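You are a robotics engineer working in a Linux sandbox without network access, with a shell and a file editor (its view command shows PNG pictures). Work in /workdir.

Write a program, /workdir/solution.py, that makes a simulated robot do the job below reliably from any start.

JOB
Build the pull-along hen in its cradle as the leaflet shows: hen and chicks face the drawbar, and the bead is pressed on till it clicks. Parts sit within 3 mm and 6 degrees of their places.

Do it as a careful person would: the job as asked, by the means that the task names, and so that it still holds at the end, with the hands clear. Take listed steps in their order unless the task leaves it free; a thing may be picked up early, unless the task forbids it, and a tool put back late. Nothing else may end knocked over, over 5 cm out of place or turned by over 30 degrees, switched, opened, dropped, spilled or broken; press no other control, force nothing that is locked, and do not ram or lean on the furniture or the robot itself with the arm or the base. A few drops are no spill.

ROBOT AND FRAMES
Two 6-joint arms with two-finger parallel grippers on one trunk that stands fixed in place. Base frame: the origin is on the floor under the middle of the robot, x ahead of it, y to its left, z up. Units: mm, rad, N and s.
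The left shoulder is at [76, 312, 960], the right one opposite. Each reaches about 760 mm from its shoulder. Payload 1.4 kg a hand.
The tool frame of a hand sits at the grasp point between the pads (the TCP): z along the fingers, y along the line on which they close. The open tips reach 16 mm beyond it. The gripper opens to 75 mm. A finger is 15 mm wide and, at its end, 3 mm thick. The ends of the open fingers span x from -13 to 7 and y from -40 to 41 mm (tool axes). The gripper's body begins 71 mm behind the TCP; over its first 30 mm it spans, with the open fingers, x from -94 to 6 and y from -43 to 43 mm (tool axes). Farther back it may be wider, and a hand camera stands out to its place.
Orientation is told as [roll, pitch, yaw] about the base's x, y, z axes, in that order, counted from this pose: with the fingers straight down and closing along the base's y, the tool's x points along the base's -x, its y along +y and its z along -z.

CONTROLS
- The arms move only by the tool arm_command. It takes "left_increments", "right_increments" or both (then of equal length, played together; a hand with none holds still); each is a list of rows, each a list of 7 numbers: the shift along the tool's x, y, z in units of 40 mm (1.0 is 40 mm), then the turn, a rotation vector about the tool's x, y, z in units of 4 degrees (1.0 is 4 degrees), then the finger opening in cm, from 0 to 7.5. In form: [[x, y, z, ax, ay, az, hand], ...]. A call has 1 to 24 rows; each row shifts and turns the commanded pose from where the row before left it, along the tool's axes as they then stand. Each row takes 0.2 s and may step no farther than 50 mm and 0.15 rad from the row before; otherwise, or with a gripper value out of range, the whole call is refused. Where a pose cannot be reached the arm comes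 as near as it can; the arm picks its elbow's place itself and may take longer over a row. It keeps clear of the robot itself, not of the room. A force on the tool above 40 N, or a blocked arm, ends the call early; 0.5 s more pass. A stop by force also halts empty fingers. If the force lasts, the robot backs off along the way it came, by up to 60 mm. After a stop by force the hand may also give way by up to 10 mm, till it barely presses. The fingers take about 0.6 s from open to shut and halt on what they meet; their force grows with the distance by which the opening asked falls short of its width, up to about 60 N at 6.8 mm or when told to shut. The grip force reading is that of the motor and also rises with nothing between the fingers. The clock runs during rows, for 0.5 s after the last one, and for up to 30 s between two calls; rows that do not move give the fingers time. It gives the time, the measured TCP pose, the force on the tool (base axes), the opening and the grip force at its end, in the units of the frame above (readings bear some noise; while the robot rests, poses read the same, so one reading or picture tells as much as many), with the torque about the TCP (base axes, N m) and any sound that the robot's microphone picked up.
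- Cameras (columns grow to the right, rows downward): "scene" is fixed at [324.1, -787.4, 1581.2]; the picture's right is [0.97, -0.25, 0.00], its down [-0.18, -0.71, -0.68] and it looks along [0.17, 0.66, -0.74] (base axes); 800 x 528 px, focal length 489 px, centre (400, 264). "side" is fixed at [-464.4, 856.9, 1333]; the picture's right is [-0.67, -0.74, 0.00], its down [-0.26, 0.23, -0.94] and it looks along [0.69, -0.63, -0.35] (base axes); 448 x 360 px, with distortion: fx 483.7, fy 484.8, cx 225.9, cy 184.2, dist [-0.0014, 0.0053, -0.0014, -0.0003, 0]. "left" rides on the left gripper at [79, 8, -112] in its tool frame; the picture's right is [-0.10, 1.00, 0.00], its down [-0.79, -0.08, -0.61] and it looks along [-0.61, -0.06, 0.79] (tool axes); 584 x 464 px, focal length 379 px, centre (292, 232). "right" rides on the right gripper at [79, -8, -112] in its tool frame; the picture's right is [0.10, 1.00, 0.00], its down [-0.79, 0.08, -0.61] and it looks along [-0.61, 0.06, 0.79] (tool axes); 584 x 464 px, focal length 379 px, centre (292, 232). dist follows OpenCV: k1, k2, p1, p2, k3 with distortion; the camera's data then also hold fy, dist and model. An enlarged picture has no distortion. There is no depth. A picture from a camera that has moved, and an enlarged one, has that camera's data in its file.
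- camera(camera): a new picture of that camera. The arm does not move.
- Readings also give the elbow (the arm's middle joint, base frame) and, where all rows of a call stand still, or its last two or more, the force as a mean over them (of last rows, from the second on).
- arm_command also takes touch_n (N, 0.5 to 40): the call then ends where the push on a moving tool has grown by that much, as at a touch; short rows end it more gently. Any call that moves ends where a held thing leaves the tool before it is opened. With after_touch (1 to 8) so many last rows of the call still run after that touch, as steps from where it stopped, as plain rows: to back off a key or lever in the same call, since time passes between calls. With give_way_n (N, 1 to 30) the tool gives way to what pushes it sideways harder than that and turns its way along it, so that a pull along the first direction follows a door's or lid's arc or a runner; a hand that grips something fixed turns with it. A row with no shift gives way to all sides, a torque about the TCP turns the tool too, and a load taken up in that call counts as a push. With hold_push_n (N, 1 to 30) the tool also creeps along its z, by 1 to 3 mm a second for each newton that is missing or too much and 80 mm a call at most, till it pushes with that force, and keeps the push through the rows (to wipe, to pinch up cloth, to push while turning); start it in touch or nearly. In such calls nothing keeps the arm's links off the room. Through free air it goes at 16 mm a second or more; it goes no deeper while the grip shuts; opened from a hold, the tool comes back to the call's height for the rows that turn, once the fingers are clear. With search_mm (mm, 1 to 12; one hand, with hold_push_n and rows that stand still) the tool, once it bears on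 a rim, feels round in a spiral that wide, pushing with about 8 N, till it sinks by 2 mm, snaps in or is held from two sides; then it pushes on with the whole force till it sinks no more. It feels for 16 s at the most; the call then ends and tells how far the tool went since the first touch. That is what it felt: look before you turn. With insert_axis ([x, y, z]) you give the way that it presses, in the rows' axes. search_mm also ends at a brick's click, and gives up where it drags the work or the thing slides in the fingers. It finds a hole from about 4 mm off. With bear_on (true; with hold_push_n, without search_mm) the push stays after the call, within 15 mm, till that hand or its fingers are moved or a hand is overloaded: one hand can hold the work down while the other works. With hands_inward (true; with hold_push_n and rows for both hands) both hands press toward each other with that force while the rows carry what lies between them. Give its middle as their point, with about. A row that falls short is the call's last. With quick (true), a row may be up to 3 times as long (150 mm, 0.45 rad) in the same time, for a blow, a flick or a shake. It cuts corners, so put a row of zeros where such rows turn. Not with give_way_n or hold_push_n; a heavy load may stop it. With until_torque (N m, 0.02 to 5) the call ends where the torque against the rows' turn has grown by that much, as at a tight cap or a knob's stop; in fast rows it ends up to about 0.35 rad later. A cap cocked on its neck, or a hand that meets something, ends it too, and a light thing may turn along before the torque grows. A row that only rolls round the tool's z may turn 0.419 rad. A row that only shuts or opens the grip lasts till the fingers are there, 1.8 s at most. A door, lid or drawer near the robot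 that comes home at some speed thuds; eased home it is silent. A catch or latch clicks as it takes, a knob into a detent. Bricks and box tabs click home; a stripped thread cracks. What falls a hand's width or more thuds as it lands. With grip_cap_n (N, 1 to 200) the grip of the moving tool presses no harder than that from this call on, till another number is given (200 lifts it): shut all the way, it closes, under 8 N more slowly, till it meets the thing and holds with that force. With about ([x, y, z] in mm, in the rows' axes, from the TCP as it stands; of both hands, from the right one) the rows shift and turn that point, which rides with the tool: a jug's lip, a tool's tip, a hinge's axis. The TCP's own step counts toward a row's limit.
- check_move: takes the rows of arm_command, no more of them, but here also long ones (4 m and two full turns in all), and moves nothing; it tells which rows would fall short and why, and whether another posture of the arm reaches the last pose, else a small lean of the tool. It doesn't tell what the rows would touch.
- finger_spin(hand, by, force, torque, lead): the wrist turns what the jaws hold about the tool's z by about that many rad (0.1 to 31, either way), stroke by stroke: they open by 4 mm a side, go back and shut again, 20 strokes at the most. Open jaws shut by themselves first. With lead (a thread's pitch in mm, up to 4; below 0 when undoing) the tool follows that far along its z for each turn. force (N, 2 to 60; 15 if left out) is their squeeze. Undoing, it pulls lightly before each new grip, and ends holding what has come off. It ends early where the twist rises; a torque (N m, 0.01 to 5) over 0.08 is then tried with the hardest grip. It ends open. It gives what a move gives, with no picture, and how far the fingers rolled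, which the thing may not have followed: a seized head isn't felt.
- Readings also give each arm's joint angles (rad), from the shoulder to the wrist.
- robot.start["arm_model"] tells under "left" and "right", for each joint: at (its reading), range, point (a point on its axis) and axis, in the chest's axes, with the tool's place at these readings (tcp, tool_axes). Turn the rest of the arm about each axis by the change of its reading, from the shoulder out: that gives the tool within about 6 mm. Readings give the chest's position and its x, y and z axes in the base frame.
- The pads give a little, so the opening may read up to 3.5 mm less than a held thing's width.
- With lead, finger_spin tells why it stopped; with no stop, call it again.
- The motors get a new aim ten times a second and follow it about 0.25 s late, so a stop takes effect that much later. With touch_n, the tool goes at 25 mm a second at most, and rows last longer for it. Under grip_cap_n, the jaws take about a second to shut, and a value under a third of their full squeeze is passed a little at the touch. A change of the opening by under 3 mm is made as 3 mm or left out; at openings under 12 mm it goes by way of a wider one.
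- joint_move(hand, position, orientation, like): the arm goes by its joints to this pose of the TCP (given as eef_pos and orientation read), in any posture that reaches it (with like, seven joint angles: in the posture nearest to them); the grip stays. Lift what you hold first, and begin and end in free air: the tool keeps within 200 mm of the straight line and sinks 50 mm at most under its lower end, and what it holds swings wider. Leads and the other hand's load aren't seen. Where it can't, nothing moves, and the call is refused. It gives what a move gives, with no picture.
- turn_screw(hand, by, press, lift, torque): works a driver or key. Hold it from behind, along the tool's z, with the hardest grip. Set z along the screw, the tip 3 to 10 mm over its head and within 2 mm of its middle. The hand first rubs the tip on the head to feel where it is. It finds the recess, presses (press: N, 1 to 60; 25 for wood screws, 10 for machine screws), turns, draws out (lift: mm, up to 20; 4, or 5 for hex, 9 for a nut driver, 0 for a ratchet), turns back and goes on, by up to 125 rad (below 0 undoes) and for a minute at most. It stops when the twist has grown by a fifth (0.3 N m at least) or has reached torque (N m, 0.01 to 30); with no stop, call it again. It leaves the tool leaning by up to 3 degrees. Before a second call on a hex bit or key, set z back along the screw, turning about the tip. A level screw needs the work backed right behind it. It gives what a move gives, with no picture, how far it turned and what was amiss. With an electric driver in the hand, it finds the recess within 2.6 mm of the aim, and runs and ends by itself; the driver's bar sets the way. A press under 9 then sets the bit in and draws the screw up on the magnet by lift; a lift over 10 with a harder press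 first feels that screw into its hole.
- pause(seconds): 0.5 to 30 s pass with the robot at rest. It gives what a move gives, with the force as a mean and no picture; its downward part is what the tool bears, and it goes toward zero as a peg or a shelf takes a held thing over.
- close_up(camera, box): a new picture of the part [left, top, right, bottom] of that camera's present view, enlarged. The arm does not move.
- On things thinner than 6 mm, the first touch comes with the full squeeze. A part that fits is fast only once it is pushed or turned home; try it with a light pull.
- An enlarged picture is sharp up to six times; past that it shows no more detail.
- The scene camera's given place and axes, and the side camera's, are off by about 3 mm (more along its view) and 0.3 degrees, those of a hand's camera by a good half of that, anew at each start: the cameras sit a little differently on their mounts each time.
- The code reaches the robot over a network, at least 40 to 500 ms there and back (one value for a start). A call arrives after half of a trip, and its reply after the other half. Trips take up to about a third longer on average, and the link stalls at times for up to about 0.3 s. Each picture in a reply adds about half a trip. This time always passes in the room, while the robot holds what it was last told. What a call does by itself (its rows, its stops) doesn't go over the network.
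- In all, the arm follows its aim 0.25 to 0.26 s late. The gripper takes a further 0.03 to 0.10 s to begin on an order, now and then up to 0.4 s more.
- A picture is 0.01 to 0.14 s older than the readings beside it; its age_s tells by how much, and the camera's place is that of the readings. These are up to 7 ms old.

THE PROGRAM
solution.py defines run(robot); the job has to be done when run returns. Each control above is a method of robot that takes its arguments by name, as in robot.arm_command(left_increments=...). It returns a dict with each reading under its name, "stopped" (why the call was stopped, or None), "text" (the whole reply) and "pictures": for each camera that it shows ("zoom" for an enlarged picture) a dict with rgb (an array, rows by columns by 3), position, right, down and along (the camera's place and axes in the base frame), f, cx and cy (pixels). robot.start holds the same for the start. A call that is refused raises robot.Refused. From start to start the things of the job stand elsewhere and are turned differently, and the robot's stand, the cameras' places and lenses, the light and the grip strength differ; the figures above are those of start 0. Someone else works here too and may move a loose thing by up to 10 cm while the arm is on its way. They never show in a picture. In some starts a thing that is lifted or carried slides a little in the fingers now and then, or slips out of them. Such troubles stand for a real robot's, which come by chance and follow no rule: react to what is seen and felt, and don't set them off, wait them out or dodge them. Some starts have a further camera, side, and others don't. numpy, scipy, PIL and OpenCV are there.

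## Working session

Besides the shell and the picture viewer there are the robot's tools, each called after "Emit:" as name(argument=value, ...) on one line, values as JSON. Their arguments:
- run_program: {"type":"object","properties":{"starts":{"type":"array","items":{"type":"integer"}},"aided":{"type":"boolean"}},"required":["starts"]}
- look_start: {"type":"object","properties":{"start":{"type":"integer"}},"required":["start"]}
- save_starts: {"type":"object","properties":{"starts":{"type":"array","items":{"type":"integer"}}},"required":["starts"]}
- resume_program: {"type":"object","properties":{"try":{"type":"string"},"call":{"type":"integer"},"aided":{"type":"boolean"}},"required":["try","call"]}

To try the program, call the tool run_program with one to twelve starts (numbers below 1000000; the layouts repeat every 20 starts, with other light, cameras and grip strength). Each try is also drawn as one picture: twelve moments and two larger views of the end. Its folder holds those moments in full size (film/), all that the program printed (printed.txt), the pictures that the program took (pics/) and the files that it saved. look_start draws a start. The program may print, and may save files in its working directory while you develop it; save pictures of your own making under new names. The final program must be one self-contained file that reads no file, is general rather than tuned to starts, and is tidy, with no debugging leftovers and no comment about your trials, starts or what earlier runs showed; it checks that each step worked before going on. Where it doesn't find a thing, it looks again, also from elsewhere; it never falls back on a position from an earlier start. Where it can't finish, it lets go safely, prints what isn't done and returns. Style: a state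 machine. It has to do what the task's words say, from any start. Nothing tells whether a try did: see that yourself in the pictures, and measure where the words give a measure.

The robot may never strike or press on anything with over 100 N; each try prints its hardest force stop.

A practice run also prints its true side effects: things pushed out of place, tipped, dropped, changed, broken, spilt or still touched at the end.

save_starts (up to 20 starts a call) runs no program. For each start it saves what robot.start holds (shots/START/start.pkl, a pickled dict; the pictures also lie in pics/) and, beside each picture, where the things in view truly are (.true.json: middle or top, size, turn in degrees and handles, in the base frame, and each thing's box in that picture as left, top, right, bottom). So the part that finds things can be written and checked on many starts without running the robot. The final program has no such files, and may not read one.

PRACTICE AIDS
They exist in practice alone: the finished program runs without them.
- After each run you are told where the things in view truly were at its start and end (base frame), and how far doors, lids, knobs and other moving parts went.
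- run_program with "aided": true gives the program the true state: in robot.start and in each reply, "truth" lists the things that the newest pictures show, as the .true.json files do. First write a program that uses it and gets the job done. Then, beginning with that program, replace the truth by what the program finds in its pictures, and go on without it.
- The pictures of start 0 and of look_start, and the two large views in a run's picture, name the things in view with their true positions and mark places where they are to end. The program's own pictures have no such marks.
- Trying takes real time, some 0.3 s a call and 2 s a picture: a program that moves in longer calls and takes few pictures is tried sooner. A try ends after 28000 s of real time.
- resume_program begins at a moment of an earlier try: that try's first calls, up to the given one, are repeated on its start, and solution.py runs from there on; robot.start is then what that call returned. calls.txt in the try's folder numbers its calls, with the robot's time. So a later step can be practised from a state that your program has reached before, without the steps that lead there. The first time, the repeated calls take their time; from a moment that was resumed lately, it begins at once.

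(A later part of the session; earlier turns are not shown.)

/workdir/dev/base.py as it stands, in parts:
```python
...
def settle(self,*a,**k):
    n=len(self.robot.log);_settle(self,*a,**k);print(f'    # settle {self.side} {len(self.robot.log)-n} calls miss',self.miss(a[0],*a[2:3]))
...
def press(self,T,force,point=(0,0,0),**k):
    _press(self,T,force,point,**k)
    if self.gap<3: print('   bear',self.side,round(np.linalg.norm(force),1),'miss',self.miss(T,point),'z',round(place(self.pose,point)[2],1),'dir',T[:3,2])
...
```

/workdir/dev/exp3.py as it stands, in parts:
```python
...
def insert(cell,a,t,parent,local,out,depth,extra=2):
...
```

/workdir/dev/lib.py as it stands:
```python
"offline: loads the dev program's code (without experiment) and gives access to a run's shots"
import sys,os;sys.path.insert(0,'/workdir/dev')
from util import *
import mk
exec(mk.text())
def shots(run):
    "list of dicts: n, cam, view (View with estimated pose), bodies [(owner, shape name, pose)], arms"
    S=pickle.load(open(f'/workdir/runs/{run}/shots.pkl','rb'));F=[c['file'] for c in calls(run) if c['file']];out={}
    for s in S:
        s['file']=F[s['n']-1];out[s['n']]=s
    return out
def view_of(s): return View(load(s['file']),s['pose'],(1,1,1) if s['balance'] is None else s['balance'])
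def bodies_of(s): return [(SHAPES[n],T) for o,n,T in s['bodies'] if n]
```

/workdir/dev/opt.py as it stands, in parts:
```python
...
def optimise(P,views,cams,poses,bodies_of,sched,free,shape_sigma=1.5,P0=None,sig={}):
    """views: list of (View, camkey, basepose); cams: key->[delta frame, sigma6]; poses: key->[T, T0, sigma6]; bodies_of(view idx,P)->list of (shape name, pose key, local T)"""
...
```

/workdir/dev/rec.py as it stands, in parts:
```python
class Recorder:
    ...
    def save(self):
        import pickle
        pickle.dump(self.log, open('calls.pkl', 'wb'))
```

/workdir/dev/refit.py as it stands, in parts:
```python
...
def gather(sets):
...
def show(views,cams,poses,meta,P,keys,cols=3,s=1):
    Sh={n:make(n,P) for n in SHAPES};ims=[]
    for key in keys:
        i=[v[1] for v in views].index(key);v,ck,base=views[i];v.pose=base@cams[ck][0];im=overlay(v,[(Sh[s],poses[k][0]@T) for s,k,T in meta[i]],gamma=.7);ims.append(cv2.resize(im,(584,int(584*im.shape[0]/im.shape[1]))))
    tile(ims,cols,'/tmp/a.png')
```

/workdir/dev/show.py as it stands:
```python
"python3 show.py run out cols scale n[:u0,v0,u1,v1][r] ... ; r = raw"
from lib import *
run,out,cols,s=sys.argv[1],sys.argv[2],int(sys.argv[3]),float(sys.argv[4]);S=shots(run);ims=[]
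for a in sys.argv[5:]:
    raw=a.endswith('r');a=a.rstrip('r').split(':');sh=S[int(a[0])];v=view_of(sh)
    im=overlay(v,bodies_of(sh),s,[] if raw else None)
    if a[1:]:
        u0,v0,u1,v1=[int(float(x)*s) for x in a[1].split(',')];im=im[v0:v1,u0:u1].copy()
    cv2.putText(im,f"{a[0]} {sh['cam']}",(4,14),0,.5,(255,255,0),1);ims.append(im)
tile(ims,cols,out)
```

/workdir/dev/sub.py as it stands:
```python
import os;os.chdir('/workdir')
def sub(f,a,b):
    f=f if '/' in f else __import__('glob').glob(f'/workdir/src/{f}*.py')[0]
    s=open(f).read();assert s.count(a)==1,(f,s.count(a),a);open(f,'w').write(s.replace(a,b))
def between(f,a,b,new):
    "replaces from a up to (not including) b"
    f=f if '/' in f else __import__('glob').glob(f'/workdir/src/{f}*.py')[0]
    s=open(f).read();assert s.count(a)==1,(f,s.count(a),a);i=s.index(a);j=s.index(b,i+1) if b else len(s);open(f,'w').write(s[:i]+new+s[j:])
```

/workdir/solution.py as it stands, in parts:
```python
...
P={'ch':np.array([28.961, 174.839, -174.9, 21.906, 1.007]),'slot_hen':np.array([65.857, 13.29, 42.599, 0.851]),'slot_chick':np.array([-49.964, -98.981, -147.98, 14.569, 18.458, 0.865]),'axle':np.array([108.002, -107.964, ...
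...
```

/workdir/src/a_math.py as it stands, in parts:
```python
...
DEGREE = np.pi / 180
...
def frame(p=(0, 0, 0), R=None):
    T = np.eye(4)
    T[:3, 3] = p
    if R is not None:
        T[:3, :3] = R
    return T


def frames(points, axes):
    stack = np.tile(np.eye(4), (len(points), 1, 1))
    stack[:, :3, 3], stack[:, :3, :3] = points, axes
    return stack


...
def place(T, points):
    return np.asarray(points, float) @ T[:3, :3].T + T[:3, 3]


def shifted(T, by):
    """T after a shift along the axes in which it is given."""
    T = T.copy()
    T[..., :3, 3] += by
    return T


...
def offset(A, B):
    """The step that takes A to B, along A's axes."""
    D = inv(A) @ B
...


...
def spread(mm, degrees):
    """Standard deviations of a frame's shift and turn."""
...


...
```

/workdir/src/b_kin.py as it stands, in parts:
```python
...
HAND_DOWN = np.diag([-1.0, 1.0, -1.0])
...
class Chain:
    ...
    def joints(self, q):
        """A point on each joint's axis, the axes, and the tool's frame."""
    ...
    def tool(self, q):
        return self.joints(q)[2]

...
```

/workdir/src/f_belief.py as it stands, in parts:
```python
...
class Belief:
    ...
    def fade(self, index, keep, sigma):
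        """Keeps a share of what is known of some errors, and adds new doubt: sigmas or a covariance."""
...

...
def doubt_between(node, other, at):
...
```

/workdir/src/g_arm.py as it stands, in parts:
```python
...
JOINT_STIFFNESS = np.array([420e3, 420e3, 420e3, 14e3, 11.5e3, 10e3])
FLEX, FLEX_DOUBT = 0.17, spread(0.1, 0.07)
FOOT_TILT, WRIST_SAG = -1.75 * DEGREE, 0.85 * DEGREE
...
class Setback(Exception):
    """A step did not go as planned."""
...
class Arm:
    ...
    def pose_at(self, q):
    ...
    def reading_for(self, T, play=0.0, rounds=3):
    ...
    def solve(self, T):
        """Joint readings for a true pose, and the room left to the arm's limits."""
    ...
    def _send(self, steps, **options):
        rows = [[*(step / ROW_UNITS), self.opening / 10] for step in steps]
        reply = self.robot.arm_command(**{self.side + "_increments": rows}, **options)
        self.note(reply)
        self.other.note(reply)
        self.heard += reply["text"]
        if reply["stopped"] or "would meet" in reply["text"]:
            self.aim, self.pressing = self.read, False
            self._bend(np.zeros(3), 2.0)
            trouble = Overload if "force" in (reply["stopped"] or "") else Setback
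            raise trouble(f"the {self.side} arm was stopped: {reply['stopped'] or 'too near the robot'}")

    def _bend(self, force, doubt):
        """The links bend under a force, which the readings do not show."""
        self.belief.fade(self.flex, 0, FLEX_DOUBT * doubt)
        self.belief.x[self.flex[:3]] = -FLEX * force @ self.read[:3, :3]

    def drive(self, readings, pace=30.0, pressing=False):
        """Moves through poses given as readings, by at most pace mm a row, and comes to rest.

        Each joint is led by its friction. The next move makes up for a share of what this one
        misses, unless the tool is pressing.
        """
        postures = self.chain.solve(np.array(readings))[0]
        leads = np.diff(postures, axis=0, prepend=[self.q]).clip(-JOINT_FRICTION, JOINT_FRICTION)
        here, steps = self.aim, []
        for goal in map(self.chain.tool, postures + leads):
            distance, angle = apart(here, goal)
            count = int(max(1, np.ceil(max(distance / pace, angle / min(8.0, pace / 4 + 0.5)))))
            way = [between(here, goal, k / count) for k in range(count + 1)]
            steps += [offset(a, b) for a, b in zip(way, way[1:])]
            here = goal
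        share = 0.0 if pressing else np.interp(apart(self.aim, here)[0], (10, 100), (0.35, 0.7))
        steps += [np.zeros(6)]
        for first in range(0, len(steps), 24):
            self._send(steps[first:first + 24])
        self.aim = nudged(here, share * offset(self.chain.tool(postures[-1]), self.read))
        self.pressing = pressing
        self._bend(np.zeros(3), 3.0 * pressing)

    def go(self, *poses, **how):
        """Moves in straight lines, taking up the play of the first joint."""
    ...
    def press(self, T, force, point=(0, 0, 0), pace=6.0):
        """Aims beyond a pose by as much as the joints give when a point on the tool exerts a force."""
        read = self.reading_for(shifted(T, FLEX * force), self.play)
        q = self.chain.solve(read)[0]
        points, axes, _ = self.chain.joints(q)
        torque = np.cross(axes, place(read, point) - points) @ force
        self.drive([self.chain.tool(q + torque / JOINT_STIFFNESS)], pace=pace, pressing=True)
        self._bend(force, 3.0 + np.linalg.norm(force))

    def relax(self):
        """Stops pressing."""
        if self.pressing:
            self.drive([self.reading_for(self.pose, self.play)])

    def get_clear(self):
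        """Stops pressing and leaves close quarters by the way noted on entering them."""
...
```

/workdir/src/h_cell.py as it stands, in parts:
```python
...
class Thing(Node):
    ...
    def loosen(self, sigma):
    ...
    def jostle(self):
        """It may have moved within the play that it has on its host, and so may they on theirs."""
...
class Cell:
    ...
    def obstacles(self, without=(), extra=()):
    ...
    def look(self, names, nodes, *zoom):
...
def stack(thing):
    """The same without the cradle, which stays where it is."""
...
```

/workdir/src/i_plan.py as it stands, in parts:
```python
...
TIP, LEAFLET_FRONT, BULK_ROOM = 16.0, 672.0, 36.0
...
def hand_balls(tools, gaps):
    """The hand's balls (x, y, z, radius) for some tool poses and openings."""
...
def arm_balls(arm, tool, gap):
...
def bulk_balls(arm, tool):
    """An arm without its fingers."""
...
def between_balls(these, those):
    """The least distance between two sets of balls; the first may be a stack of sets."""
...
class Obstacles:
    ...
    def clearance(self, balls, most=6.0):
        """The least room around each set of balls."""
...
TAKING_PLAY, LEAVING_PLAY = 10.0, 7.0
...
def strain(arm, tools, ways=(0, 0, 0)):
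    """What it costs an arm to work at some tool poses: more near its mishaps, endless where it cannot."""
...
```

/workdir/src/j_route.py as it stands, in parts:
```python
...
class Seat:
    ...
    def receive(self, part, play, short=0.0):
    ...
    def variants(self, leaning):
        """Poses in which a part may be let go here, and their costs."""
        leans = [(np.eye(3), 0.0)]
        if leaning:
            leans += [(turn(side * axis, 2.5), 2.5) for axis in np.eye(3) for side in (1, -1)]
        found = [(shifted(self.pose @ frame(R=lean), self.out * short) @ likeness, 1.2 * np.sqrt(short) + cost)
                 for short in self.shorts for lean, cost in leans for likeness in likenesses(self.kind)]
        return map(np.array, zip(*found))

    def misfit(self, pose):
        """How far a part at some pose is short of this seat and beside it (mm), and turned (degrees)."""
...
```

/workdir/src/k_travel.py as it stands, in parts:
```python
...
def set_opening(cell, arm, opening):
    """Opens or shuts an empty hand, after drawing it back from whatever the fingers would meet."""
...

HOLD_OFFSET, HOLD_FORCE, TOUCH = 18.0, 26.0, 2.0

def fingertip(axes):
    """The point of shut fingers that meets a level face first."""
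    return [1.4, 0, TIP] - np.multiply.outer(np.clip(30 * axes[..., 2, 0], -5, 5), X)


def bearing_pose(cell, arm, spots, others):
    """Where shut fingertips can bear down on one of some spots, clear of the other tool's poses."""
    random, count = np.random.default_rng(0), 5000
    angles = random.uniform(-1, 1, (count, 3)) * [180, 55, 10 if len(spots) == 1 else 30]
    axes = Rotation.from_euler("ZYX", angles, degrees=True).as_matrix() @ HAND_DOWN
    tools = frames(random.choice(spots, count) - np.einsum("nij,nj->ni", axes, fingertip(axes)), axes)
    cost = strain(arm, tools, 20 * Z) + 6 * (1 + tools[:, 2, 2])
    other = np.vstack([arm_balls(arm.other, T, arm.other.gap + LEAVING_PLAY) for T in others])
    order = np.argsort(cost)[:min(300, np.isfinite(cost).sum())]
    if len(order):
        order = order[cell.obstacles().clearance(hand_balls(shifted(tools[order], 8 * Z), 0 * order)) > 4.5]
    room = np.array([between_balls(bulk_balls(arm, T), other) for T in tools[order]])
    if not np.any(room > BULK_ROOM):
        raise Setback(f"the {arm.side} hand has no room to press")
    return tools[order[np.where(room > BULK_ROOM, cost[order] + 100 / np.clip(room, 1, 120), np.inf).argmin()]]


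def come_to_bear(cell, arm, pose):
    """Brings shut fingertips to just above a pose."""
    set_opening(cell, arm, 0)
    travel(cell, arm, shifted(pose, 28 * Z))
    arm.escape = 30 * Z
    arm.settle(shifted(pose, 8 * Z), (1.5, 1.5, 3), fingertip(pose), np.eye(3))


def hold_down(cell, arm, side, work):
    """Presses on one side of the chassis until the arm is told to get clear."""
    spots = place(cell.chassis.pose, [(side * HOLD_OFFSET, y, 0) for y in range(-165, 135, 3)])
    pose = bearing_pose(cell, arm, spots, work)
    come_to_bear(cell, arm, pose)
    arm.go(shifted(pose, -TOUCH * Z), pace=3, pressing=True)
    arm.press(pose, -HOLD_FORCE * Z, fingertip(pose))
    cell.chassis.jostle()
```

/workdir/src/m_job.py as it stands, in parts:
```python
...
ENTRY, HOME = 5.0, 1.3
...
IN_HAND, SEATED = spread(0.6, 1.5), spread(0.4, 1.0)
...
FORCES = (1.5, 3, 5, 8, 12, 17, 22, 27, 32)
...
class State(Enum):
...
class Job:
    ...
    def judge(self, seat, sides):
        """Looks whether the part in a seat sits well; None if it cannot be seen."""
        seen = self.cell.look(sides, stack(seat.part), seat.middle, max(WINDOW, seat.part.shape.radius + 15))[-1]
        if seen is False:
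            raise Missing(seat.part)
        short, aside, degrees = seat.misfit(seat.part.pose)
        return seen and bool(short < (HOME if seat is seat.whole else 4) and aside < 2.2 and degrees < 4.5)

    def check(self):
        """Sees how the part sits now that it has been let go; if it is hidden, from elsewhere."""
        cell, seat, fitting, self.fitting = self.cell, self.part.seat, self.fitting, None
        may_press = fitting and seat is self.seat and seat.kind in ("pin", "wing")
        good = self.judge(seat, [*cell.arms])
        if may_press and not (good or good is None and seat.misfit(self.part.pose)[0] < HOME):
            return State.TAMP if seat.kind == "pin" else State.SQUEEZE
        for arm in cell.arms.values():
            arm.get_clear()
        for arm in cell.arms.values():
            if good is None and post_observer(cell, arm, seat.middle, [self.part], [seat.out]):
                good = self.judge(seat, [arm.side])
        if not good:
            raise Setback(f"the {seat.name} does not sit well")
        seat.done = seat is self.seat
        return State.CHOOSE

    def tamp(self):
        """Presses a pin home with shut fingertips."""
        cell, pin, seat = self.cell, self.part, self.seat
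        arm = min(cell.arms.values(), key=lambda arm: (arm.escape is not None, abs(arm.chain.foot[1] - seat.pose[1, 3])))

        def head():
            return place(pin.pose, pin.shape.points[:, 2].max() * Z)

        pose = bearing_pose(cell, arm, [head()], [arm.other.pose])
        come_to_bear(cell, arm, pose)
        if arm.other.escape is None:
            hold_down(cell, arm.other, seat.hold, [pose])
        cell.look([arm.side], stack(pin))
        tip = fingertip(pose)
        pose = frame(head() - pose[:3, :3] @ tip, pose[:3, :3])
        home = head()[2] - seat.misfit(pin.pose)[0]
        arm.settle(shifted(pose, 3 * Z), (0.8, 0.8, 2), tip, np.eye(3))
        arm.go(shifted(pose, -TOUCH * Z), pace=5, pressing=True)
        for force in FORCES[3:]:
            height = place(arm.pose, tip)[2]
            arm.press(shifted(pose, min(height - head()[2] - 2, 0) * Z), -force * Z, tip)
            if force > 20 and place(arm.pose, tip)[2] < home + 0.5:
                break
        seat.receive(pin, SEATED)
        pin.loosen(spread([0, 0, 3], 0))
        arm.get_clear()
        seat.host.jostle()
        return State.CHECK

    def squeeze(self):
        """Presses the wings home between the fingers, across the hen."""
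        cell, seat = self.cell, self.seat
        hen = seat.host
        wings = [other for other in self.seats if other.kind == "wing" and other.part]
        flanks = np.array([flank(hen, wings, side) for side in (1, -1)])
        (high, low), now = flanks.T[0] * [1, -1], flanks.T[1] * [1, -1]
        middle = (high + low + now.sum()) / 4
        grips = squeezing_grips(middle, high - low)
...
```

```bash
cd /workdir && python3 - <<'E'
import sys;sys.path.insert(0,'dev')
from sub import *
sub('g_','FLEX, FLEX_DOUBT = 0.17, spread(0.1, 0.07)','LINK_GIVE, FLEX_DOUBT = np.array([0.05, 0.05, 0.03, 0.3, 0.5, 0.5]) * DEGREE / 1000, spread(0.1, 0.07)')
sub('g_','self._bend(np.zeros(3), 2.0)','self._bend(np.zeros(6), 2.0)')
sub('g_','self._bend(np.zeros(3), 3.0 * pressing)','self._bend(np.zeros(6), 3.0 * pressing)')
between('g_','    def _bend(self','    def drive','''    def _bend(self, torque, doubt):
        """The links bend under the joints' torque, which the readings do not show."""
        self.belief.fade(self.flex, 0, FLEX_DOUBT * doubt)
        self.belief.x[self.flex] = offset(self.chain.tool(self.q), self.chain.tool(self.q - torque * LINK_GIVE))

''')
between('g_','        read = self.reading_for(shifted(T, FLEX','    def relax','''        q = self.chain.solve(self.reading_for(T, self.play))[0]
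        points, axes, read = self.chain.joints(q)
        torque = np.cross(axes, place(read, point) - points) @ force
        self.drive([self.chain.tool(q + torque / JOINT_STIFFNESS + torque * LINK_GIVE)], pace=pace, pressing=True)
        self._bend(torque, 3.0 + np.linalg.norm(force))

''')
sub('k_','HOLD_OFFSET, HOLD_FORCE, TOUCH = 18.0, 26.0, 2.0','HOLD_OFFSET, HOLD_FORCE = 18.0, 26.0')
sub('k_','''    return [1.4, 0, TIP] - np''','''    return [1.4, 0, TIP + 0.8] - np''')
sub('k_','''    arm.go(shifted(pose, -TOUCH * Z), pace=3, pressing=True)
''','''    arm.go(pose, pace=3, pressing=True)
''')
between('k_','def bearing_pose','def come_to_bear','''def bearing_pose(cell, arm, spots, others):
    """Where shut fingertips can bear down on one of some spots, clear of the other tool's poses; and the cost."""
    random, count = np.random.default_rng(0), 5000
    angles = random.uniform(-1, 1, (count, 3)) * [180, 60, 10 if len(spots) == 1 else 30]
    axes = Rotation.from_euler("ZYX", angles, degrees=True).as_matrix() @ HAND_DOWN
    tools = frames(random.choice(spots, count) - np.einsum("nij,nj->ni", axes, fingertip(axes)), axes)
    cost = strain(arm, tools, 20 * Z) + 12 * (1 + tools[:, 2, 2])
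    other = np.vstack([arm_balls(arm.other, T, arm.other.gap + LEAVING_PLAY) for T in others])
    order = np.argsort(cost)[:min(300, np.isfinite(cost).sum())]
    if len(order):
        order = order[cell.obstacles().clearance(hand_balls(shifted(tools[order], 7 * Z), 0 * order)) > 4.5]
    room = np.array([between_balls(bulk_balls(arm, T), other) for T in tools[order]])
    if not np.any(room > BULK_ROOM):
        return None, np.inf
    cost = np.where(room > BULK_ROOM, cost[order] + 100 / np.clip(room, 1, 120), np.inf)
    return tools[order[cost.argmin()]], cost.min()


''')
sub('k_','''    set_opening(cell, arm, 0)
''','''    if pose is None:
        raise Setback(f"the {arm.side} hand has no room to press")
    set_opening(cell, arm, 0)
''')
sub('k_','    pose = bearing_pose(cell, arm, spots, work)\n','    pose, _ = bearing_pose(cell, arm, spots, work)\n')
sub('j_','1.2 * np.sqrt(short) + cost','2 * np.sqrt(short) + cost')
between('m_','    def tamp(self)','    def squeeze','''    def tamp(self):
        """Presses a pin home with shut fingertips, harder if that has failed before."""
        cell, pin, seat = self.cell, self.part, self.seat

        def head():
            return place(pin.pose, pin.shape.points[:, 2].max() * Z)

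        free = [arm for arm in cell.arms.values() if arm.escape is None]
        pose, _, arm = min(((*bearing_pose(cell, arm, [head()], [arm.other.pose if arm.other not in free
                                                                 else arm.other.pose_at(arm.other.home)]), arm)
                            for arm in free), key=lambda plan: plan[1])
        come_to_bear(cell, arm, pose)
        if arm.other in free:
            hold_down(cell, arm.other, seat.hold, [pose])
        cell.look([arm.side], stack(pin))
        tip = fingertip(pose)
        pose = frame(head() + 2 * pose[:3, 2] * [1, 1, 0] - pose[:3, :3] @ tip, pose[:3, :3])
        arm.settle(shifted(pose, 3 * Z), (0.8, 0.8, 2), tip, np.eye(3))
        arm.go(pose, pace=5, pressing=True)
        for force in FORCES[2:None if self.setbacks[seat] else -2]:
            miss = arm.miss(pose, tip)
            if np.linalg.norm(miss[:2]) > 4 or miss[2] < -seat.misfit(pin.pose)[0] - 4:
                break
            arm.press(shifted(pose, min(miss[2] - 1, 0) * Z), -force * Z, tip)
        seat.receive(pin, SEATED)
        pin.loosen(spread([0, 0, 3], 0))
        arm.get_clear()
        seat.host.jostle()
        return State.CHECK

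''')
E
grep -n "FLEX\b\|TOUCH" src/*.py dev/base.py dev/fake.py; dev/res 024_start3 222 "DEV['until']='drawbar';DEV['stop']=3"
```

```text
(no output)
```

Emit:
resume_program(try="024_start3", call=222, aided=true)

```text
start 3: the program ran to its end; ended at 478 s after 104 calls; force stops 0; side effects: none; picture: runs/032_start3/film.png
truly, at the start (base frame, mm): red wheel middle [578.0, 312.0, 773.0], turned -109.0 degrees; walnut linchpin middle [515.0, 360.0, 763.0], turned -109.0 degrees; red wheel middle [547.0, 224.0, 773.0], turned -109.0 degrees; walnut linchpin middle [499.0, 315.0, 763.0], turned -109.0 degrees; red wheel middle [644.0, 290.0, 773.0], turned -109.0 degrees; walnut linchpin middle [484.0, 270.0, 763.0], turned -109.0 degrees; red wheel middle [613.0, 201.0, 773.0], turned -109.0 degrees; walnut linchpin middle [468.0, 224.0, 763.0], turned -109.0 degrees; walnut drawbar middle [371.0, 292.0, 745.0], turned -59.0 degrees; wooden hen middle [683.0, -490.0, 816.0], turned -105.0 degrees; walnut wing middle [539.0, -449.0, 764.0], turned -105.0 degrees; walnut wing middle [520.0, -523.0, 764.0], turned -105.0 degrees; red comb middle [555.0, -385.0, 768.0], turned -105.0 degrees; teal tail feather middle [629.0, -399.0, 786.0], turned -105.0 degrees; orange tail feather middle [611.0, -469.0, 784.0], turned -105.0 degrees; blue tail feather middle [592.0, -541.0, 776.0], turned -105.0 degrees
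truly, at the end (base frame, mm): red wheel middle [508.0, -207.0, 785.0], turned -90.0 degrees; walnut linchpin middle [514.0, 360.0, 763.0], turned -109.0 degrees; red wheel middle [592.0, 8.0, 785.0], turned -90.0 degrees; walnut linchpin middle [499.0, 315.0, 763.0], turned -109.0 degrees; red wheel middle [509.0, 9.0, 785.0], turned -90.0 degrees; walnut linchpin middle [483.0, 269.0, 763.0], turned -109.0 degrees; red wheel middle [591.0, -208.0, 785.0], turned -90.0 degrees; walnut linchpin middle [611.0, -209.0, 790.0], turned -158.0 degrees; walnut drawbar middle [371.0, 292.0, 745.0], turned -59.0 degrees; wooden hen middle [683.0, -490.0, 816.0], turned -105.0 degrees; walnut wing middle [539.0, -449.0, 764.0], turned -105.0 degrees; walnut wing middle [520.0, -523.0, 764.0], turned -105.0 degrees; red comb middle [555.0, -385.0, 768.0], turned -105.0 degrees; teal tail feather middle [629.0, -399.0, 786.0], turned -105.0 degrees; orange tail feather middle [611.0, -469.0, 784.0], turned -105.0 degrees; blue tail feather middle [592.0, -541.0, 776.0], turned -105.0 degrees
```

```bash
cd /workdir && dev/l 032 200 | grep -v -E "watch" | head -90
```

```text
CHECKPOINT 222 rear right linchpin
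 -> rear right linchpin right cost 9.5 grip w 13.0 dir [0.4 0.6 -0.6]
 in hand [-0.1 -0.1 -0.3 0 -0.6 -0.1] gap 11.6 width 13.0
 -> rear right linchpin right cost 7.4 put rear right linchpin [0 0 8. 0 0 -72.]
 bear left 26.0 miss [-1.4 1.6 -0.7] z 795.8 dir [0.2 -0.1 -0.9]
 advance F 2.0 -> [0.2 0.7 15.1 0 -0.3 0] read [-0.3 0.9 4.1]
 advance F 1.5 -> [0.5 0.5 13.8 0 -0.2 0] read [-5.7 -2. 4.5]
 advance F 1.5 -> [0.9 0.8 12.1 0.1 -0.7 0] read [-1. 1. 6.2]
 advance F 1.5 -> [1.1 0.8 11.9 0 -0.5 -0.1] read [-6.8 -0.6 5.8]
 advance F 3 -> [1.6 0.9 11.2 0 -0.3 0] read [-6.6 -1. 9.1]
 advance F 5 -> [2.0 0.8 10.6 0.1 -0.6 -0.1] read [-5.3 -0.8 8.7]
 advance F 8 -> [1.6 1.3 8.9 0.2 -0.9 0] read [2.4 -0.7 7.3]
 judge rear right linchpin False [0 0 8.7 0.1 -0.8 0]
 bear right 5.0 miss [0 0.4 0.5] z 816.5 dir [0.2 0.1 -0.9]
 bear right 8.0 miss [-2.4 -1.3 -1.6] z 813.9 dir [0.2 0.1 -0.9]
 bear right 12.0 miss [-2.6 -1.2 0.1] z 813.0 dir [0.2 0.1 -0.9]
 bear right 17.0 miss [-1.9 -3.8 -3.2] z 808.8 dir [0.2 0.1 -0.9]
 judge rear right linchpin False [-0.3 -0.2 2.1 1.1 -1.0 0]
CHECK: the rear right linchpin does not sit well
CHECKPOINT 286 rear right linchpin
 bear left 26.0 miss [-2.8 1.4 -3.1] z 793.4 dir [0.2 -0.1 -0.9]
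 bear right 5.0 miss [0 -0.6 -0.8] z 808.2 dir [0.2 0.1 -0.9]
 bear right 8.0 miss [0 -0.4 0.7] z 808.0 dir [0.2 0.1 -0.9]
 bear right 12.0 miss [-0.2 -0.5 1.2] z 808.2 dir [0.2 0.1 -0.9]
 bear right 17.0 miss [0.2 -0.5 0.8] z 808.0 dir [0.2 0.1 -0.9]
 bear right 22.0 miss [-1.1 -0.1 -0.1] z 806.9 dir [0.2 0.1 -0.9]
 bear right 27.0 miss [-1.5 -2.3 -3.3] z 802.6 dir [0.2 0.1 -0.9]
 judge rear right linchpin False [0 0 2.1 0.6 0 0]
CHECK: the rear right linchpin does not sit well
CHECKPOINT 306 rear right linchpin
 bear left 26.0 miss [-4.0 3. -4.5] z 792.0 dir [0.2 -0.1 -0.9]
 bear right 5.0 miss [-1.0 -1.5 -0.5] z 807.6 dir [0.2 0.1 -0.9]
 bear right 8.0 miss [-1.2 -1.5 1.0] z 807.6 dir [0.2 0.1 -0.9]
 bear right 12.0 miss [-2.0 -0.7 0.6] z 807.2 dir [0.2 0.1 -0.9]
 bear right 17.0 miss [-3.2 -1.3 0] z 806.3 dir [0.2 0.1 -0.9]
 bear right 22.0 miss [-3.9 -1.1 -0.4] z 804.8 dir [0.2 0.1 -0.9]
 judge rear right linchpin False [0 0 2.1 0.6 -0.1 0]
CHECK: the rear right linchpin does not sit well
Not done: rear right linchpin, rear left linchpin, front right linchpin, front left linchpin, drawbar, bead, hen, right wing, left wing, blue feather, orange feather, teal feather, comb, first chick, 
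```

```bash
cd /workdir && awk '/== tamp/{f=1} f' runs/032_start3/log.txt | grep -E "^    #[0-9]|judge|==" | cut -c1-150 | head -30; cd dev; python3 show.py 032_start3 /tmp/a.png 3 1.1 13 15 16 13r 15r 16r
```

```text
== tamp [rear right linchpin] call 267 pic 11 cpu 10
    #12 right chassis exp 375 cnt 246 sup 0.98 sure 0.98 det 0.69 d [ 0.92  1.25  1.01  0.23 -0.05 -0.14] sd [0.13 0.13 0.42] 
== check [rear right linchpin] call 283 pic 12 cpu 11
    #13 right chassis exp 332 cnt 187 sup 0.99 sure 0.99 det 0.83 d [-0.14  1.18  0.34 -0.   -0.15 -0.07] sd [0.08 0.1  0.45] 
    #13 right pin exp 25 cnt 26 sup 0.96 sure 0.96 det 0.89 d [-0.43 -0.36  1.82  1.19 -0.97  0.01] sd [0.42 0.5  1.56] 
   judge rear right linchpin False [-0.31 -0.23  2.12  1.1  -1.07  0.01]
== recover [rear right linchpin] call 286 pic 13 cpu 11
== choose [rear right linchpin] call 286 pic 13 cpu 11
== tamp [rear right linchpin] call 286 pic 13 cpu 11
    #14 right chassis exp 340 cnt 267 sup 0.96 sure 0.96 det 0.76 d [ 0.07  0.14 -0.27  0.15 -0.02 -0.  ] sd [0.12 0.13 0.38] 
== check [rear right linchpin] call 303 pic 14 cpu 12
    #15 right chassis exp 316 cnt 186 sup 1.00 sure 1.00 det 0.85 d [-0.24  1.07  0.39 -0.04 -0.11  0.01] sd [0.08 0.09 0.42] 
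    #15 right pin exp 19 cnt 19 sup 0.95 sure 0.95 det 0.76 d [-0.   -0.09  2.    0.8  -0.04  0.02] sd [0.38 0.51 1.73] 
   judge rear right linchpin False [-0.01 -0.06  2.12  0.67 -0.04  0.01]
== recover [rear right linchpin] call 306 pic 15 cpu 13
== choose [rear right linchpin] call 306 pic 15 cpu 13
== tamp [rear right linchpin] call 306 pic 15 cpu 13
    #16 right chassis exp 372 cnt 264 sup 0.97 sure 0.97 det 0.78 d [-0.52  0.64 -0.17  0.15  0.01 -0.02] sd [0.12 0.13 0.38] 
== check [rear right linchpin] call 323 pic 16 cpu 14
    #17 right chassis exp 322 cnt 184 sup 0.99 sure 0.99 det 0.82 d [ 0.25  0.51  0.34 -0.06 -0.11 -0.05] sd [0.07 0.09 0.41] 
    #17 right pin exp 19 cnt 17 sup 0.94 sure 0.94 det 0.70 d [ 0.04 -0.1   2.    0.69 -0.16  0.  ] sd [0.38 0.5  1.74] 
   judge rear right linchpin False [ 0.01 -0.08  2.1   0.6  -0.14  0.  ]
== recover [rear right linchpin] call 326 pic 17 cpu 14
```

View /tmp/a.png

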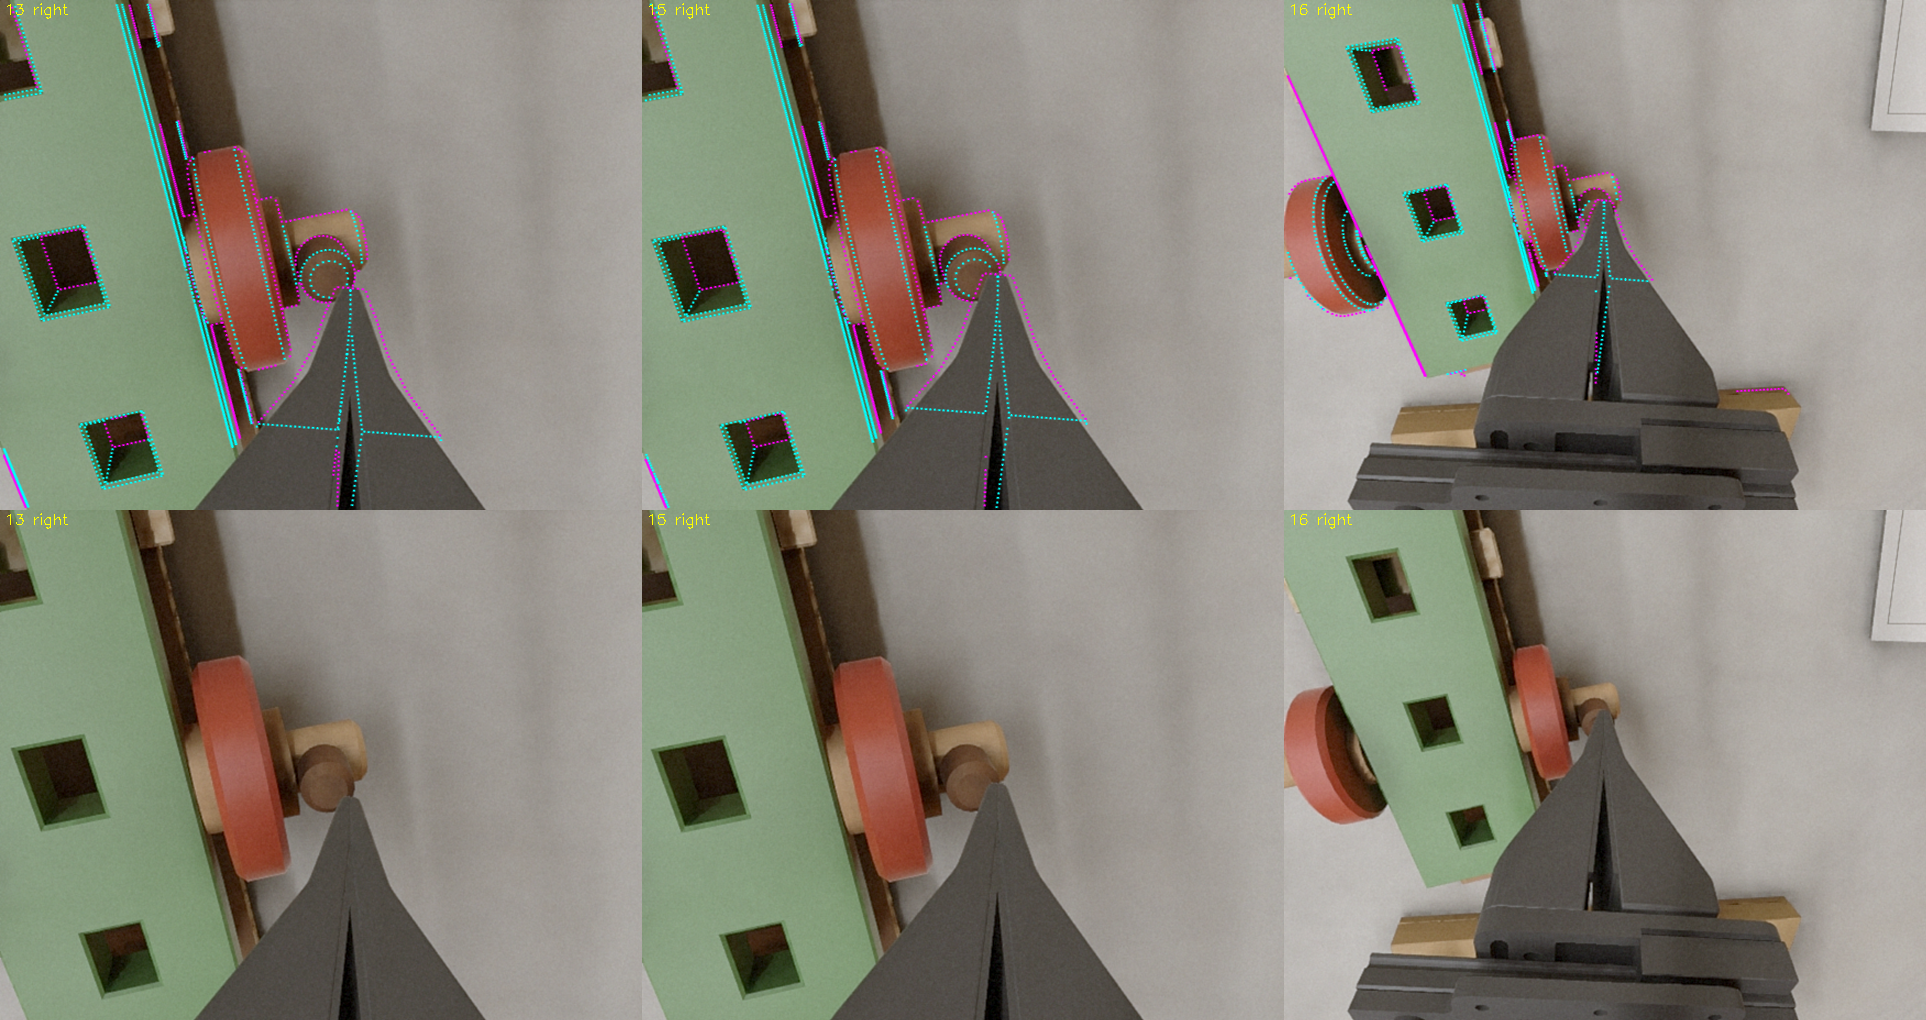

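```bash
cd /workdir && grep -n -A6 "def doubt_between" src/f_belief.py; python3 - <<'E'
import sys;sys.path.insert(0,'dev')
from sub import *
between('m_','        short, aside, degrees = seat.misfit(seat.part.pose)\n        return seen and','    def check','''        short, aside, degrees = seat.misfit(seat.part.pose)
        excess = short - (HOME if seat is seat.whole else 4)
        doubt = np.sqrt(seat.local_out @ doubt_between(seat.part, seat.host, seat.pose)[:3, :3] @ seat.local_out)
        if seen is None or doubt > max(0.6, abs(excess) / 1.5):
            return None
        return bool(excess < 0 and aside < 2.2 and degrees < 4.5)

''')
sub('m_','None if it cannot be seen."""','None if the pictures do not tell."""')
E
dev/res 024_start3 222 "DEV['until']='drawbar';DEV['stop']=3"
```

```text
62:def doubt_between(node, other, at):
63-    rows = relative_rows(node, other, at)
64-    return rows @ node.belief.P @ rows.T
```

Emit:
resume_program(try="024_start3", call=222, aided=true)

```text
start 3: the program ran to its end; ended at 686 s after 239 calls; force stops 0; side effects: none; picture: runs/033_start3/film.png
truly, at the start (base frame, mm): red wheel middle [578.0, 312.0, 773.0], turned -109.0 degrees; walnut linchpin middle [515.0, 360.0, 763.0], turned -109.0 degrees; red wheel middle [547.0, 224.0, 773.0], turned -109.0 degrees; walnut linchpin middle [499.0, 315.0, 763.0], turned -109.0 degrees; red wheel middle [644.0, 290.0, 773.0], turned -109.0 degrees; walnut linchpin middle [484.0, 270.0, 763.0], turned -109.0 degrees; red wheel middle [613.0, 201.0, 773.0], turned -109.0 degrees; walnut linchpin middle [468.0, 224.0, 763.0], turned -109.0 degrees; walnut drawbar middle [371.0, 292.0, 745.0], turned -59.0 degrees; wooden hen middle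 [683.0, -490.0, 816.0], turned -105.0 degrees; walnut wing middle [539.0, -449.0, 764.0], turned -105.0 degrees; walnut wing middle [520.0, -523.0, 764.0], turned -105.0 degrees; red comb middle [555.0, -385.0, 768.0], turned -105.0 degrees; teal tail feather middle [629.0, -399.0, 786.0], turned -105.0 degrees; orange tail feather middle [611.0, -469.0, 784.0], turned -105.0 degrees; blue tail feather middle [592.0, -541.0, 776.0], turned -105.0 degrees
truly, at the end (base frame, mm): red wheel middle [509.0, -208.0, 785.0], turned -90.0 degrees; walnut linchpin middle [488.0, -207.0, 790.0], turned -125.0 degrees; red wheel middle [592.0, 8.0, 785.0], turned -90.0 degrees; walnut linchpin middle [489.0, 9.0, 791.0], turned -114.0 degrees; red wheel middle [510.0, 8.0, 785.0], turned -90.0 degrees; walnut linchpin middle [613.0, 8.0, 790.0], turned -103.0 degrees; red wheel middle [591.0, -208.0, 785.0], turned -90.0 degrees; walnut linchpin middle [612.0, -208.0, 791.0], turned -158.0 degrees; walnut drawbar middle [371.0, 292.0, 745.0], turned -59.0 degrees; wooden hen middle [683.0, -490.0, 816.0], turned -105.0 degrees; walnut wing middle [539.0, -449.0, 764.0], turned -105.0 degrees; walnut wing middle [520.0, -523.0, 764.0], turned -105.0 degrees; red comb middle [555.0, -385.0, 768.0], turned -105.0 degrees; teal tail feather middle [629.0, -399.0, 786.0], turned -105.0 degrees; orange tail feather middle [611.0, -469.0, 784.0], turned -105.0 degrees; blue tail feather middle [592.0, -541.0, 776.0], turned -105.0 degrees
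```

```bash
cd /workdir && dev/l 033 150 | grep -v -E "watch|advance F [123]\.?[05]? " | head -90
```

```text
CHECKPOINT 222 rear right linchpin
 -> rear right linchpin right cost 9.5 grip w 13.0 dir [0.4 0.6 -0.6]
 in hand [2.1 0 1.2 0.2 0 -0.4] gap 11.8 width 13.0
 -> rear right linchpin right cost 11.1 put rear right linchpin [0 0 8. -1.5 2.1 -71.9]
 bear left 26.0 miss [-2.2 1. -1.5] z 795.0 dir [0.2 -0.1 -0.9]
 advance F 5 -> [1.0 0.6 11.1 0.1 1.8 0] read [-2.6 -0.7 7.4]
 advance F 5 -> [1.4 0.7 10.6 0 2.0 0.1] read [-2.8 0.2 9.5]
 advance F 8 -> [1.5 0.7 8.4 0.2 1.8 0] read [-3. 0.3 9.3]
 judge rear right linchpin False [0 0.1 8.5 -0.4 0.8 -0.1]
 bear right 5.0 miss [0.5 0.8 0.6] z 816.6 dir [0.2 0.1 -0.9]
 bear right 8.0 miss [-2.2 -1.0 -2.8] z 812.7 dir [0.2 0.1 -0.9]
 bear right 12.0 miss [-2.3 -2.1 -0.8] z 810.9 dir [0.2 0.1 -0.9]
 bear right 17.0 miss [-2.3 -2.5 -1.2] z 808.6 dir [0.2 0.1 -0.9]
 bear right 22.0 miss [-3.8 -2.7 -0.4] z 807.2 dir [0.2 0.1 -0.9]
 judge rear right linchpin None [-0.1 -0.1 2.1 0.8 -0.6 0]
 judge rear right linchpin True [0 -0.3 0.1 1.7 -0.6 0]
CHECKPOINT 291 rear left linchpin
 -> rear left linchpin left cost 3.3 grip w 13.0 dir [0.8 0 -0.5]
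 in hand [0 0 -0.2 0.1 -0.2 -0.4] gap 11.6 width 13.0
 -> rear left linchpin left cost 1.5 put rear left linchpin [0 0 0 0 0 -36.]
 bear right 26.0 miss [-2.5 0.4 -1.0] z 795.6 dir [0.1 -0.1 -0.9]
 advance F 5 -> [0.8 0.1 14.4 0.1 -0.4 0] read [-1.2 3.8 6.8]
 advance F 8 -> [1.2 0.2 13.6 -0.4 -0.7 0.3] read [0.7 -2.6 11.3]
 advance F 12 -> [0.2 0.3 11.7 0.4 -0.2 -0.2] read [-4.1 3.7 13.6]
 advance F 12 -> [0.3 0.6 9.6 0.3 -0.3 -0.1] read [-0.9 1.1 15.]
 advance F 12 -> [0.3 0.7 7.0 0.2 -0.3 -0.1] read [-3.4 3.5 12.6]
 advance F 12 -> [0.5 0.5 6.0 0.4 -0.2 -0.1] read [-3.9 5. 14.5]
 advance F 17 -> [-0.8 0 0.1 -0.1 0 -0.2] read [2.4 -2.4 16.5]
 judge rear left linchpin True [-0.1 -0.2 -0.4 -1.0 0.1 0]
CHECKPOINT 345 front right linchpin
 -> front right linchpin left cost 8.6 grip w 13.0 dir [0.6 0 -0.7]
 in hand [-0.3 0 -0.5 0 -0.1 0] gap 11.5 width 13.0
 -> front right linchpin left cost 7.0 put front right linchpin [0 0 6. 0 0 -12.]
 bear right 26.0 miss [-0.7 0 -0.5] z 796.2 dir [0.1 0 -0.9]
 advance F 5 -> [2.6 -0.9 12.8 -0.3 -0.8 0.1] read [-5.9 4.6 7.6]
 advance F 8 -> [2.5 -1.2 11.0 -0.2 -0.7 -0.1] read [-2.9 1.5 11.]
 advance F 8 -> [2.6 -0.8 10.9 -0.4 -1.0 0] read [-3.3 3.7 12.]
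 advance F 12 -> [2.3 -0.9 9.1 -0.1 -0.7 -0.1] read [2.6 -0.8 15.1]
 advance F 12 -> [2.2 -0.6 7.9 -0.1 -0.7 0] read [-2. 1.8 15.5]
 advance F 12 -> [2.2 -0.6 7.6 -0.1 -0.7 0] read [0.3 0 14.9]
 advance F 17 -> [1.7 -1.4 4.1 -0.2 -0.4 -0.1] read [2.9 -1.9 16.8]
 judge front right linchpin None [0 0 3.0 0 0 0]
 bear left 5.0 miss [1.4 -0.7 0.9] z 811.9 dir [0.5 -0.2 -0.7]
 bear left 8.0 miss [1.7 -0.7 1.8] z 812.7 dir [0.5 -0.2 -0.7]
 bear left 12.0 miss [1.1 -0.2 0.8] z 812.0 dir [0.5 -0.2 -0.7]
 bear left 17.0 miss [-0.1 1.4 -1.9] z 809.1 dir [0.5 -0.2 -0.7]
 bear left 22.0 miss [-0.9 1.9 -1.7] z 806.3 dir [0.5 -0.2 -0.7]
 judge front right linchpin True [0.1 0.4 -0.1 -1.6 0.5 0]
CHECKPOINT 413 front left linchpin
 -> front left linchpin left cost 2.0 grip w 13.0 dir [0.4 0 -0.8]
 in hand [0.3 0 0.2 -0.3 -0.2 0.1] gap 11.6 width 13.0
 -> front left linchpin left cost 0.8 put front left linchpin [0 0 0 0 0 -24.]
 bear right 26.0 miss [-3.1 -0.6 0] z 796.7 dir [0.1 0 -0.9]
 advance F 5 -> [0 0.1 6.2 0 0.1 -0.1] read [0.9 -1.5 9.5]
 advance F 5 -> [0 0.2 5.7 0 0.1 -0.2] read [0.1 0.5 10.5]
 advance F 8 -> [0 0 2.1 0.1 0.3 -0.1] read [-3.8 2.4 11.3]
 advance F 8 -> [-0.1 0.1 0.3 0 0.1 -0.1] read [-0.1 0.2 11.5]
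 judge front left linchpin True [0 0 0.3 0.1 -0.5 0]
CHECKPOINT 461 drawbar
 -> drawbar left cost 4.4 grip w 25.2 dir [0.1 -0.3 -0.9]
Not done: drawbar, bead, hen, right wing, left wing, blue feather, orange feather, teal feather, comb, first chick, second chick, third chick
```

```bash
cd /workdir/dev && cat > /tmp/r2.py <<'E'
import sys;sys.path.insert(0,'/workdir/dev')
from refit import *
S=shots('024_start3');bar=[n for n,s in S.items() if 'drawbar' in s['tag']]
S=shots('033_start3');pins=[n for n,s in S.items() if s['tag'].startswith(('check','line_up','approach'))][::2]
views,cams,poses,meta=gather([('024_start3',bar),('026_start3',range(1,14)),('033_start3',pins)])
print(len(views))
free=['bar','barh','bead','pin','wheel','post','axle']
P0={k:v.copy() for k,v in P.items()};P['barh'][:2]=10,.9;P0['barh'][:2]=10,.9
optimise(P,views,cams,poses,lambda i,P:meta[i],[(6,1.2,3),(4,.8,1.5)],[],.6,P0)
optimise(P,views,cams,poses,lambda i,P:meta[i],[(6,1.2,3),(5,1,2),(4,.8,1.5),(3,.7,1)],free,.6,P0)
for k in free: print(k,np.round(P[k],1).tolist(),'max change',np.abs(P[k]-P0[k]).max().round(1))
save(P,'/tmp/p.pkl')
show(views,cams,poses,meta,P,[('024_start3',bar[1]),('024_start3',bar[4]),('024_start3',bar[6]),('026_start3',2),('026_start3',7),('026_start3',13)])
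E
python3 /tmp/r2.py; cat fake.py
```

```text
44
6 3 bar:0.94 bead:0.71 chassis:0.85 comb:1.00 cradle:0.91 hen:0.73 pin:0.88 teal:0.96 tray1:0.95 tray2:1.00 wheel:0.94
4 1.5 bar:0.76 bead:0.75 chassis:0.81 comb:0.87 cradle:0.91 hen:0.79 pin:0.90 teal:0.94 tray1:0.93 tray2:1.00 wheel:0.91
6 3 bar:0.94 bead:0.70 chassis:0.87 comb:0.97 cradle:0.90 hen:0.76 pin:0.94 teal:0.97 tray1:0.95 tray2:1.00 wheel:0.96
5 2 bar:0.84 bead:0.76 chassis:0.77 comb:0.84 cradle:0.89 hen:0.75 pin:0.91 teal:0.93 tray1:0.93 tray2:1.00 wheel:0.95
4 1.5 bar:0.87 bead:0.80 chassis:0.81 comb:0.84 cradle:0.90 hen:0.81 pin:0.93 teal:0.94 tray1:0.93 tray2:1.00 wheel:0.96
3 1 bar:0.89 bead:0.83 chassis:0.83 comb:0.86 cradle:0.91 hen:0.81 pin:0.94 teal:0.95 tray1:0.93 tray2:1.00 wheel:0.96
bar [[13.9, -15.6], [12.0, 41.9], [10.3, 48.1], [5.9, 52.5], [0.0, 54.1]] max change 0.1
barh [9.9, 0.6, 11.0, 0.2, 42.2, 4.1, 0.6] max change 0.3
bead [[8.0, 0.1], [10.2, 4.0], [11.2, 9.6], [10.7, 15.7], [7.0, 20.9]] max change 0.5
pin [6.4, 20.3, 34.3, 2.0, 2.9, 0.6, 0.0] max change 1.1
wheel [27.9, 7.0, 2.0, 14.0, 12.0, 0.0, 8.6, 1.2] max change 0.3
post [155.0, 10.1, 9.7, 4.0, 20.0, 1.0] max change 0.2
axle [108.1, -107.6, -10.8, 8.1, 73.1, 1.8, 61.2, 3.3] max change 0.3
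"offline dry run: perfect robot, no pictures"
from lib import *
exec(open('/workdir/dev/base.py').read());DEV['ck']=0
class Fake:
    class Refused(Exception): pass
    def __init__(s,st):
        s.start=pickle.load(open(f'/workdir/shots/{st}/start.pkl','rb'));s.G=TRAYS[tuple(truth(st)['walnut drawbar'][0]['centre'][:2])]
        s.r={k:v for k,v in s.start.items() if k!='pictures'};s.r['stopped']=None;s.r['text']='';s.rows=0;s.calls=0
    def arm_command(s,**k):
        s.calls+=1
        for h in('left','right'):
            rows=k.get(h+'_increments')
            if not rows: continue
            T=frame(s.r[h+'_eef_pos'],Rotation.from_euler('xyz',s.r[h+'_orientation']).as_matrix()@HAND_DOWN)
            for r in rows:
                d=np.array(r[:6])*ROW_UNITS;assert np.linalg.norm(d[:3])<=50 and np.linalg.norm(d[3:])<=.15;T=nudged(T,d);s.rows+=1
            s.r[h+'_eef_pos']=T[:3,3];s.r[h+'_orientation']=Rotation.from_matrix(T[:3,:3]@HAND_DOWN).as_euler('xyz')
            if rows[-1][6]>0: s.r[h+'_finger_gap']=rows[-1][6]*10
            elif k.get('grip_cap_n')==200: s.r[h+'_finger_gap']=0
            elif 'grip_cap_n' in k: s.r[h+'_finger_gap']=(JOB.move.width or 41)-1.7
        return dict(s.r)
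Cell.look=lambda s,n,nodes,*z:[True]*len(nodes)
def fpress(self,T,force,point=(0,0,0),pace=6): self.go(T,pressing=True);self.heard+='snap' if JOB.fitting and JOB.fitting.short<.5 else ''
Arm.press=fpress
def survey(self):
    G=self.cell.robot.robot.G;T=dict(cradle=frame([550.2,-100.1,796.7]),tray1=np.array(G[0]),tray2=np.array(G[1]),bar=np.array(G[2]),bead=frame([*G[3],740]))
    for t in self.cell.things:
        if t.parent is None: t.put(None,T[t.kind],STILL);t.found=True
    Cell.snap=lambda *a:None
    list(overviews(self.cell));return State.CHOOSE
Job.survey=survey
def skip(job,name):
    survey(job)
    for s in job.seats:
        if s.name==name: return
        p=next(p for p in job.cell.things if p.kind==s.kind and p.seat not in job.seats);p.unseat();s.receive(p,SEATED);s.done=True
FROM=os.environ.get('FROM');DEV['until']=os.environ.get('UNTIL');DEV['stop']=int(os.environ.get('STOP',0))
for st in sys.argv[1:]:
    f=Fake(int(st));JOB=Job(Recorder(f));t=time.time()
    if FROM: skip(JOB,FROM)
    JOB.run(State.CHOOSE if FROM else State.SURVEY);print('START',st,'rows',f.rows,'calls',f.calls,'cpu',round(time.time()-t),'setbacks',sum(JOB.setbacks.values()),flush=True)
```

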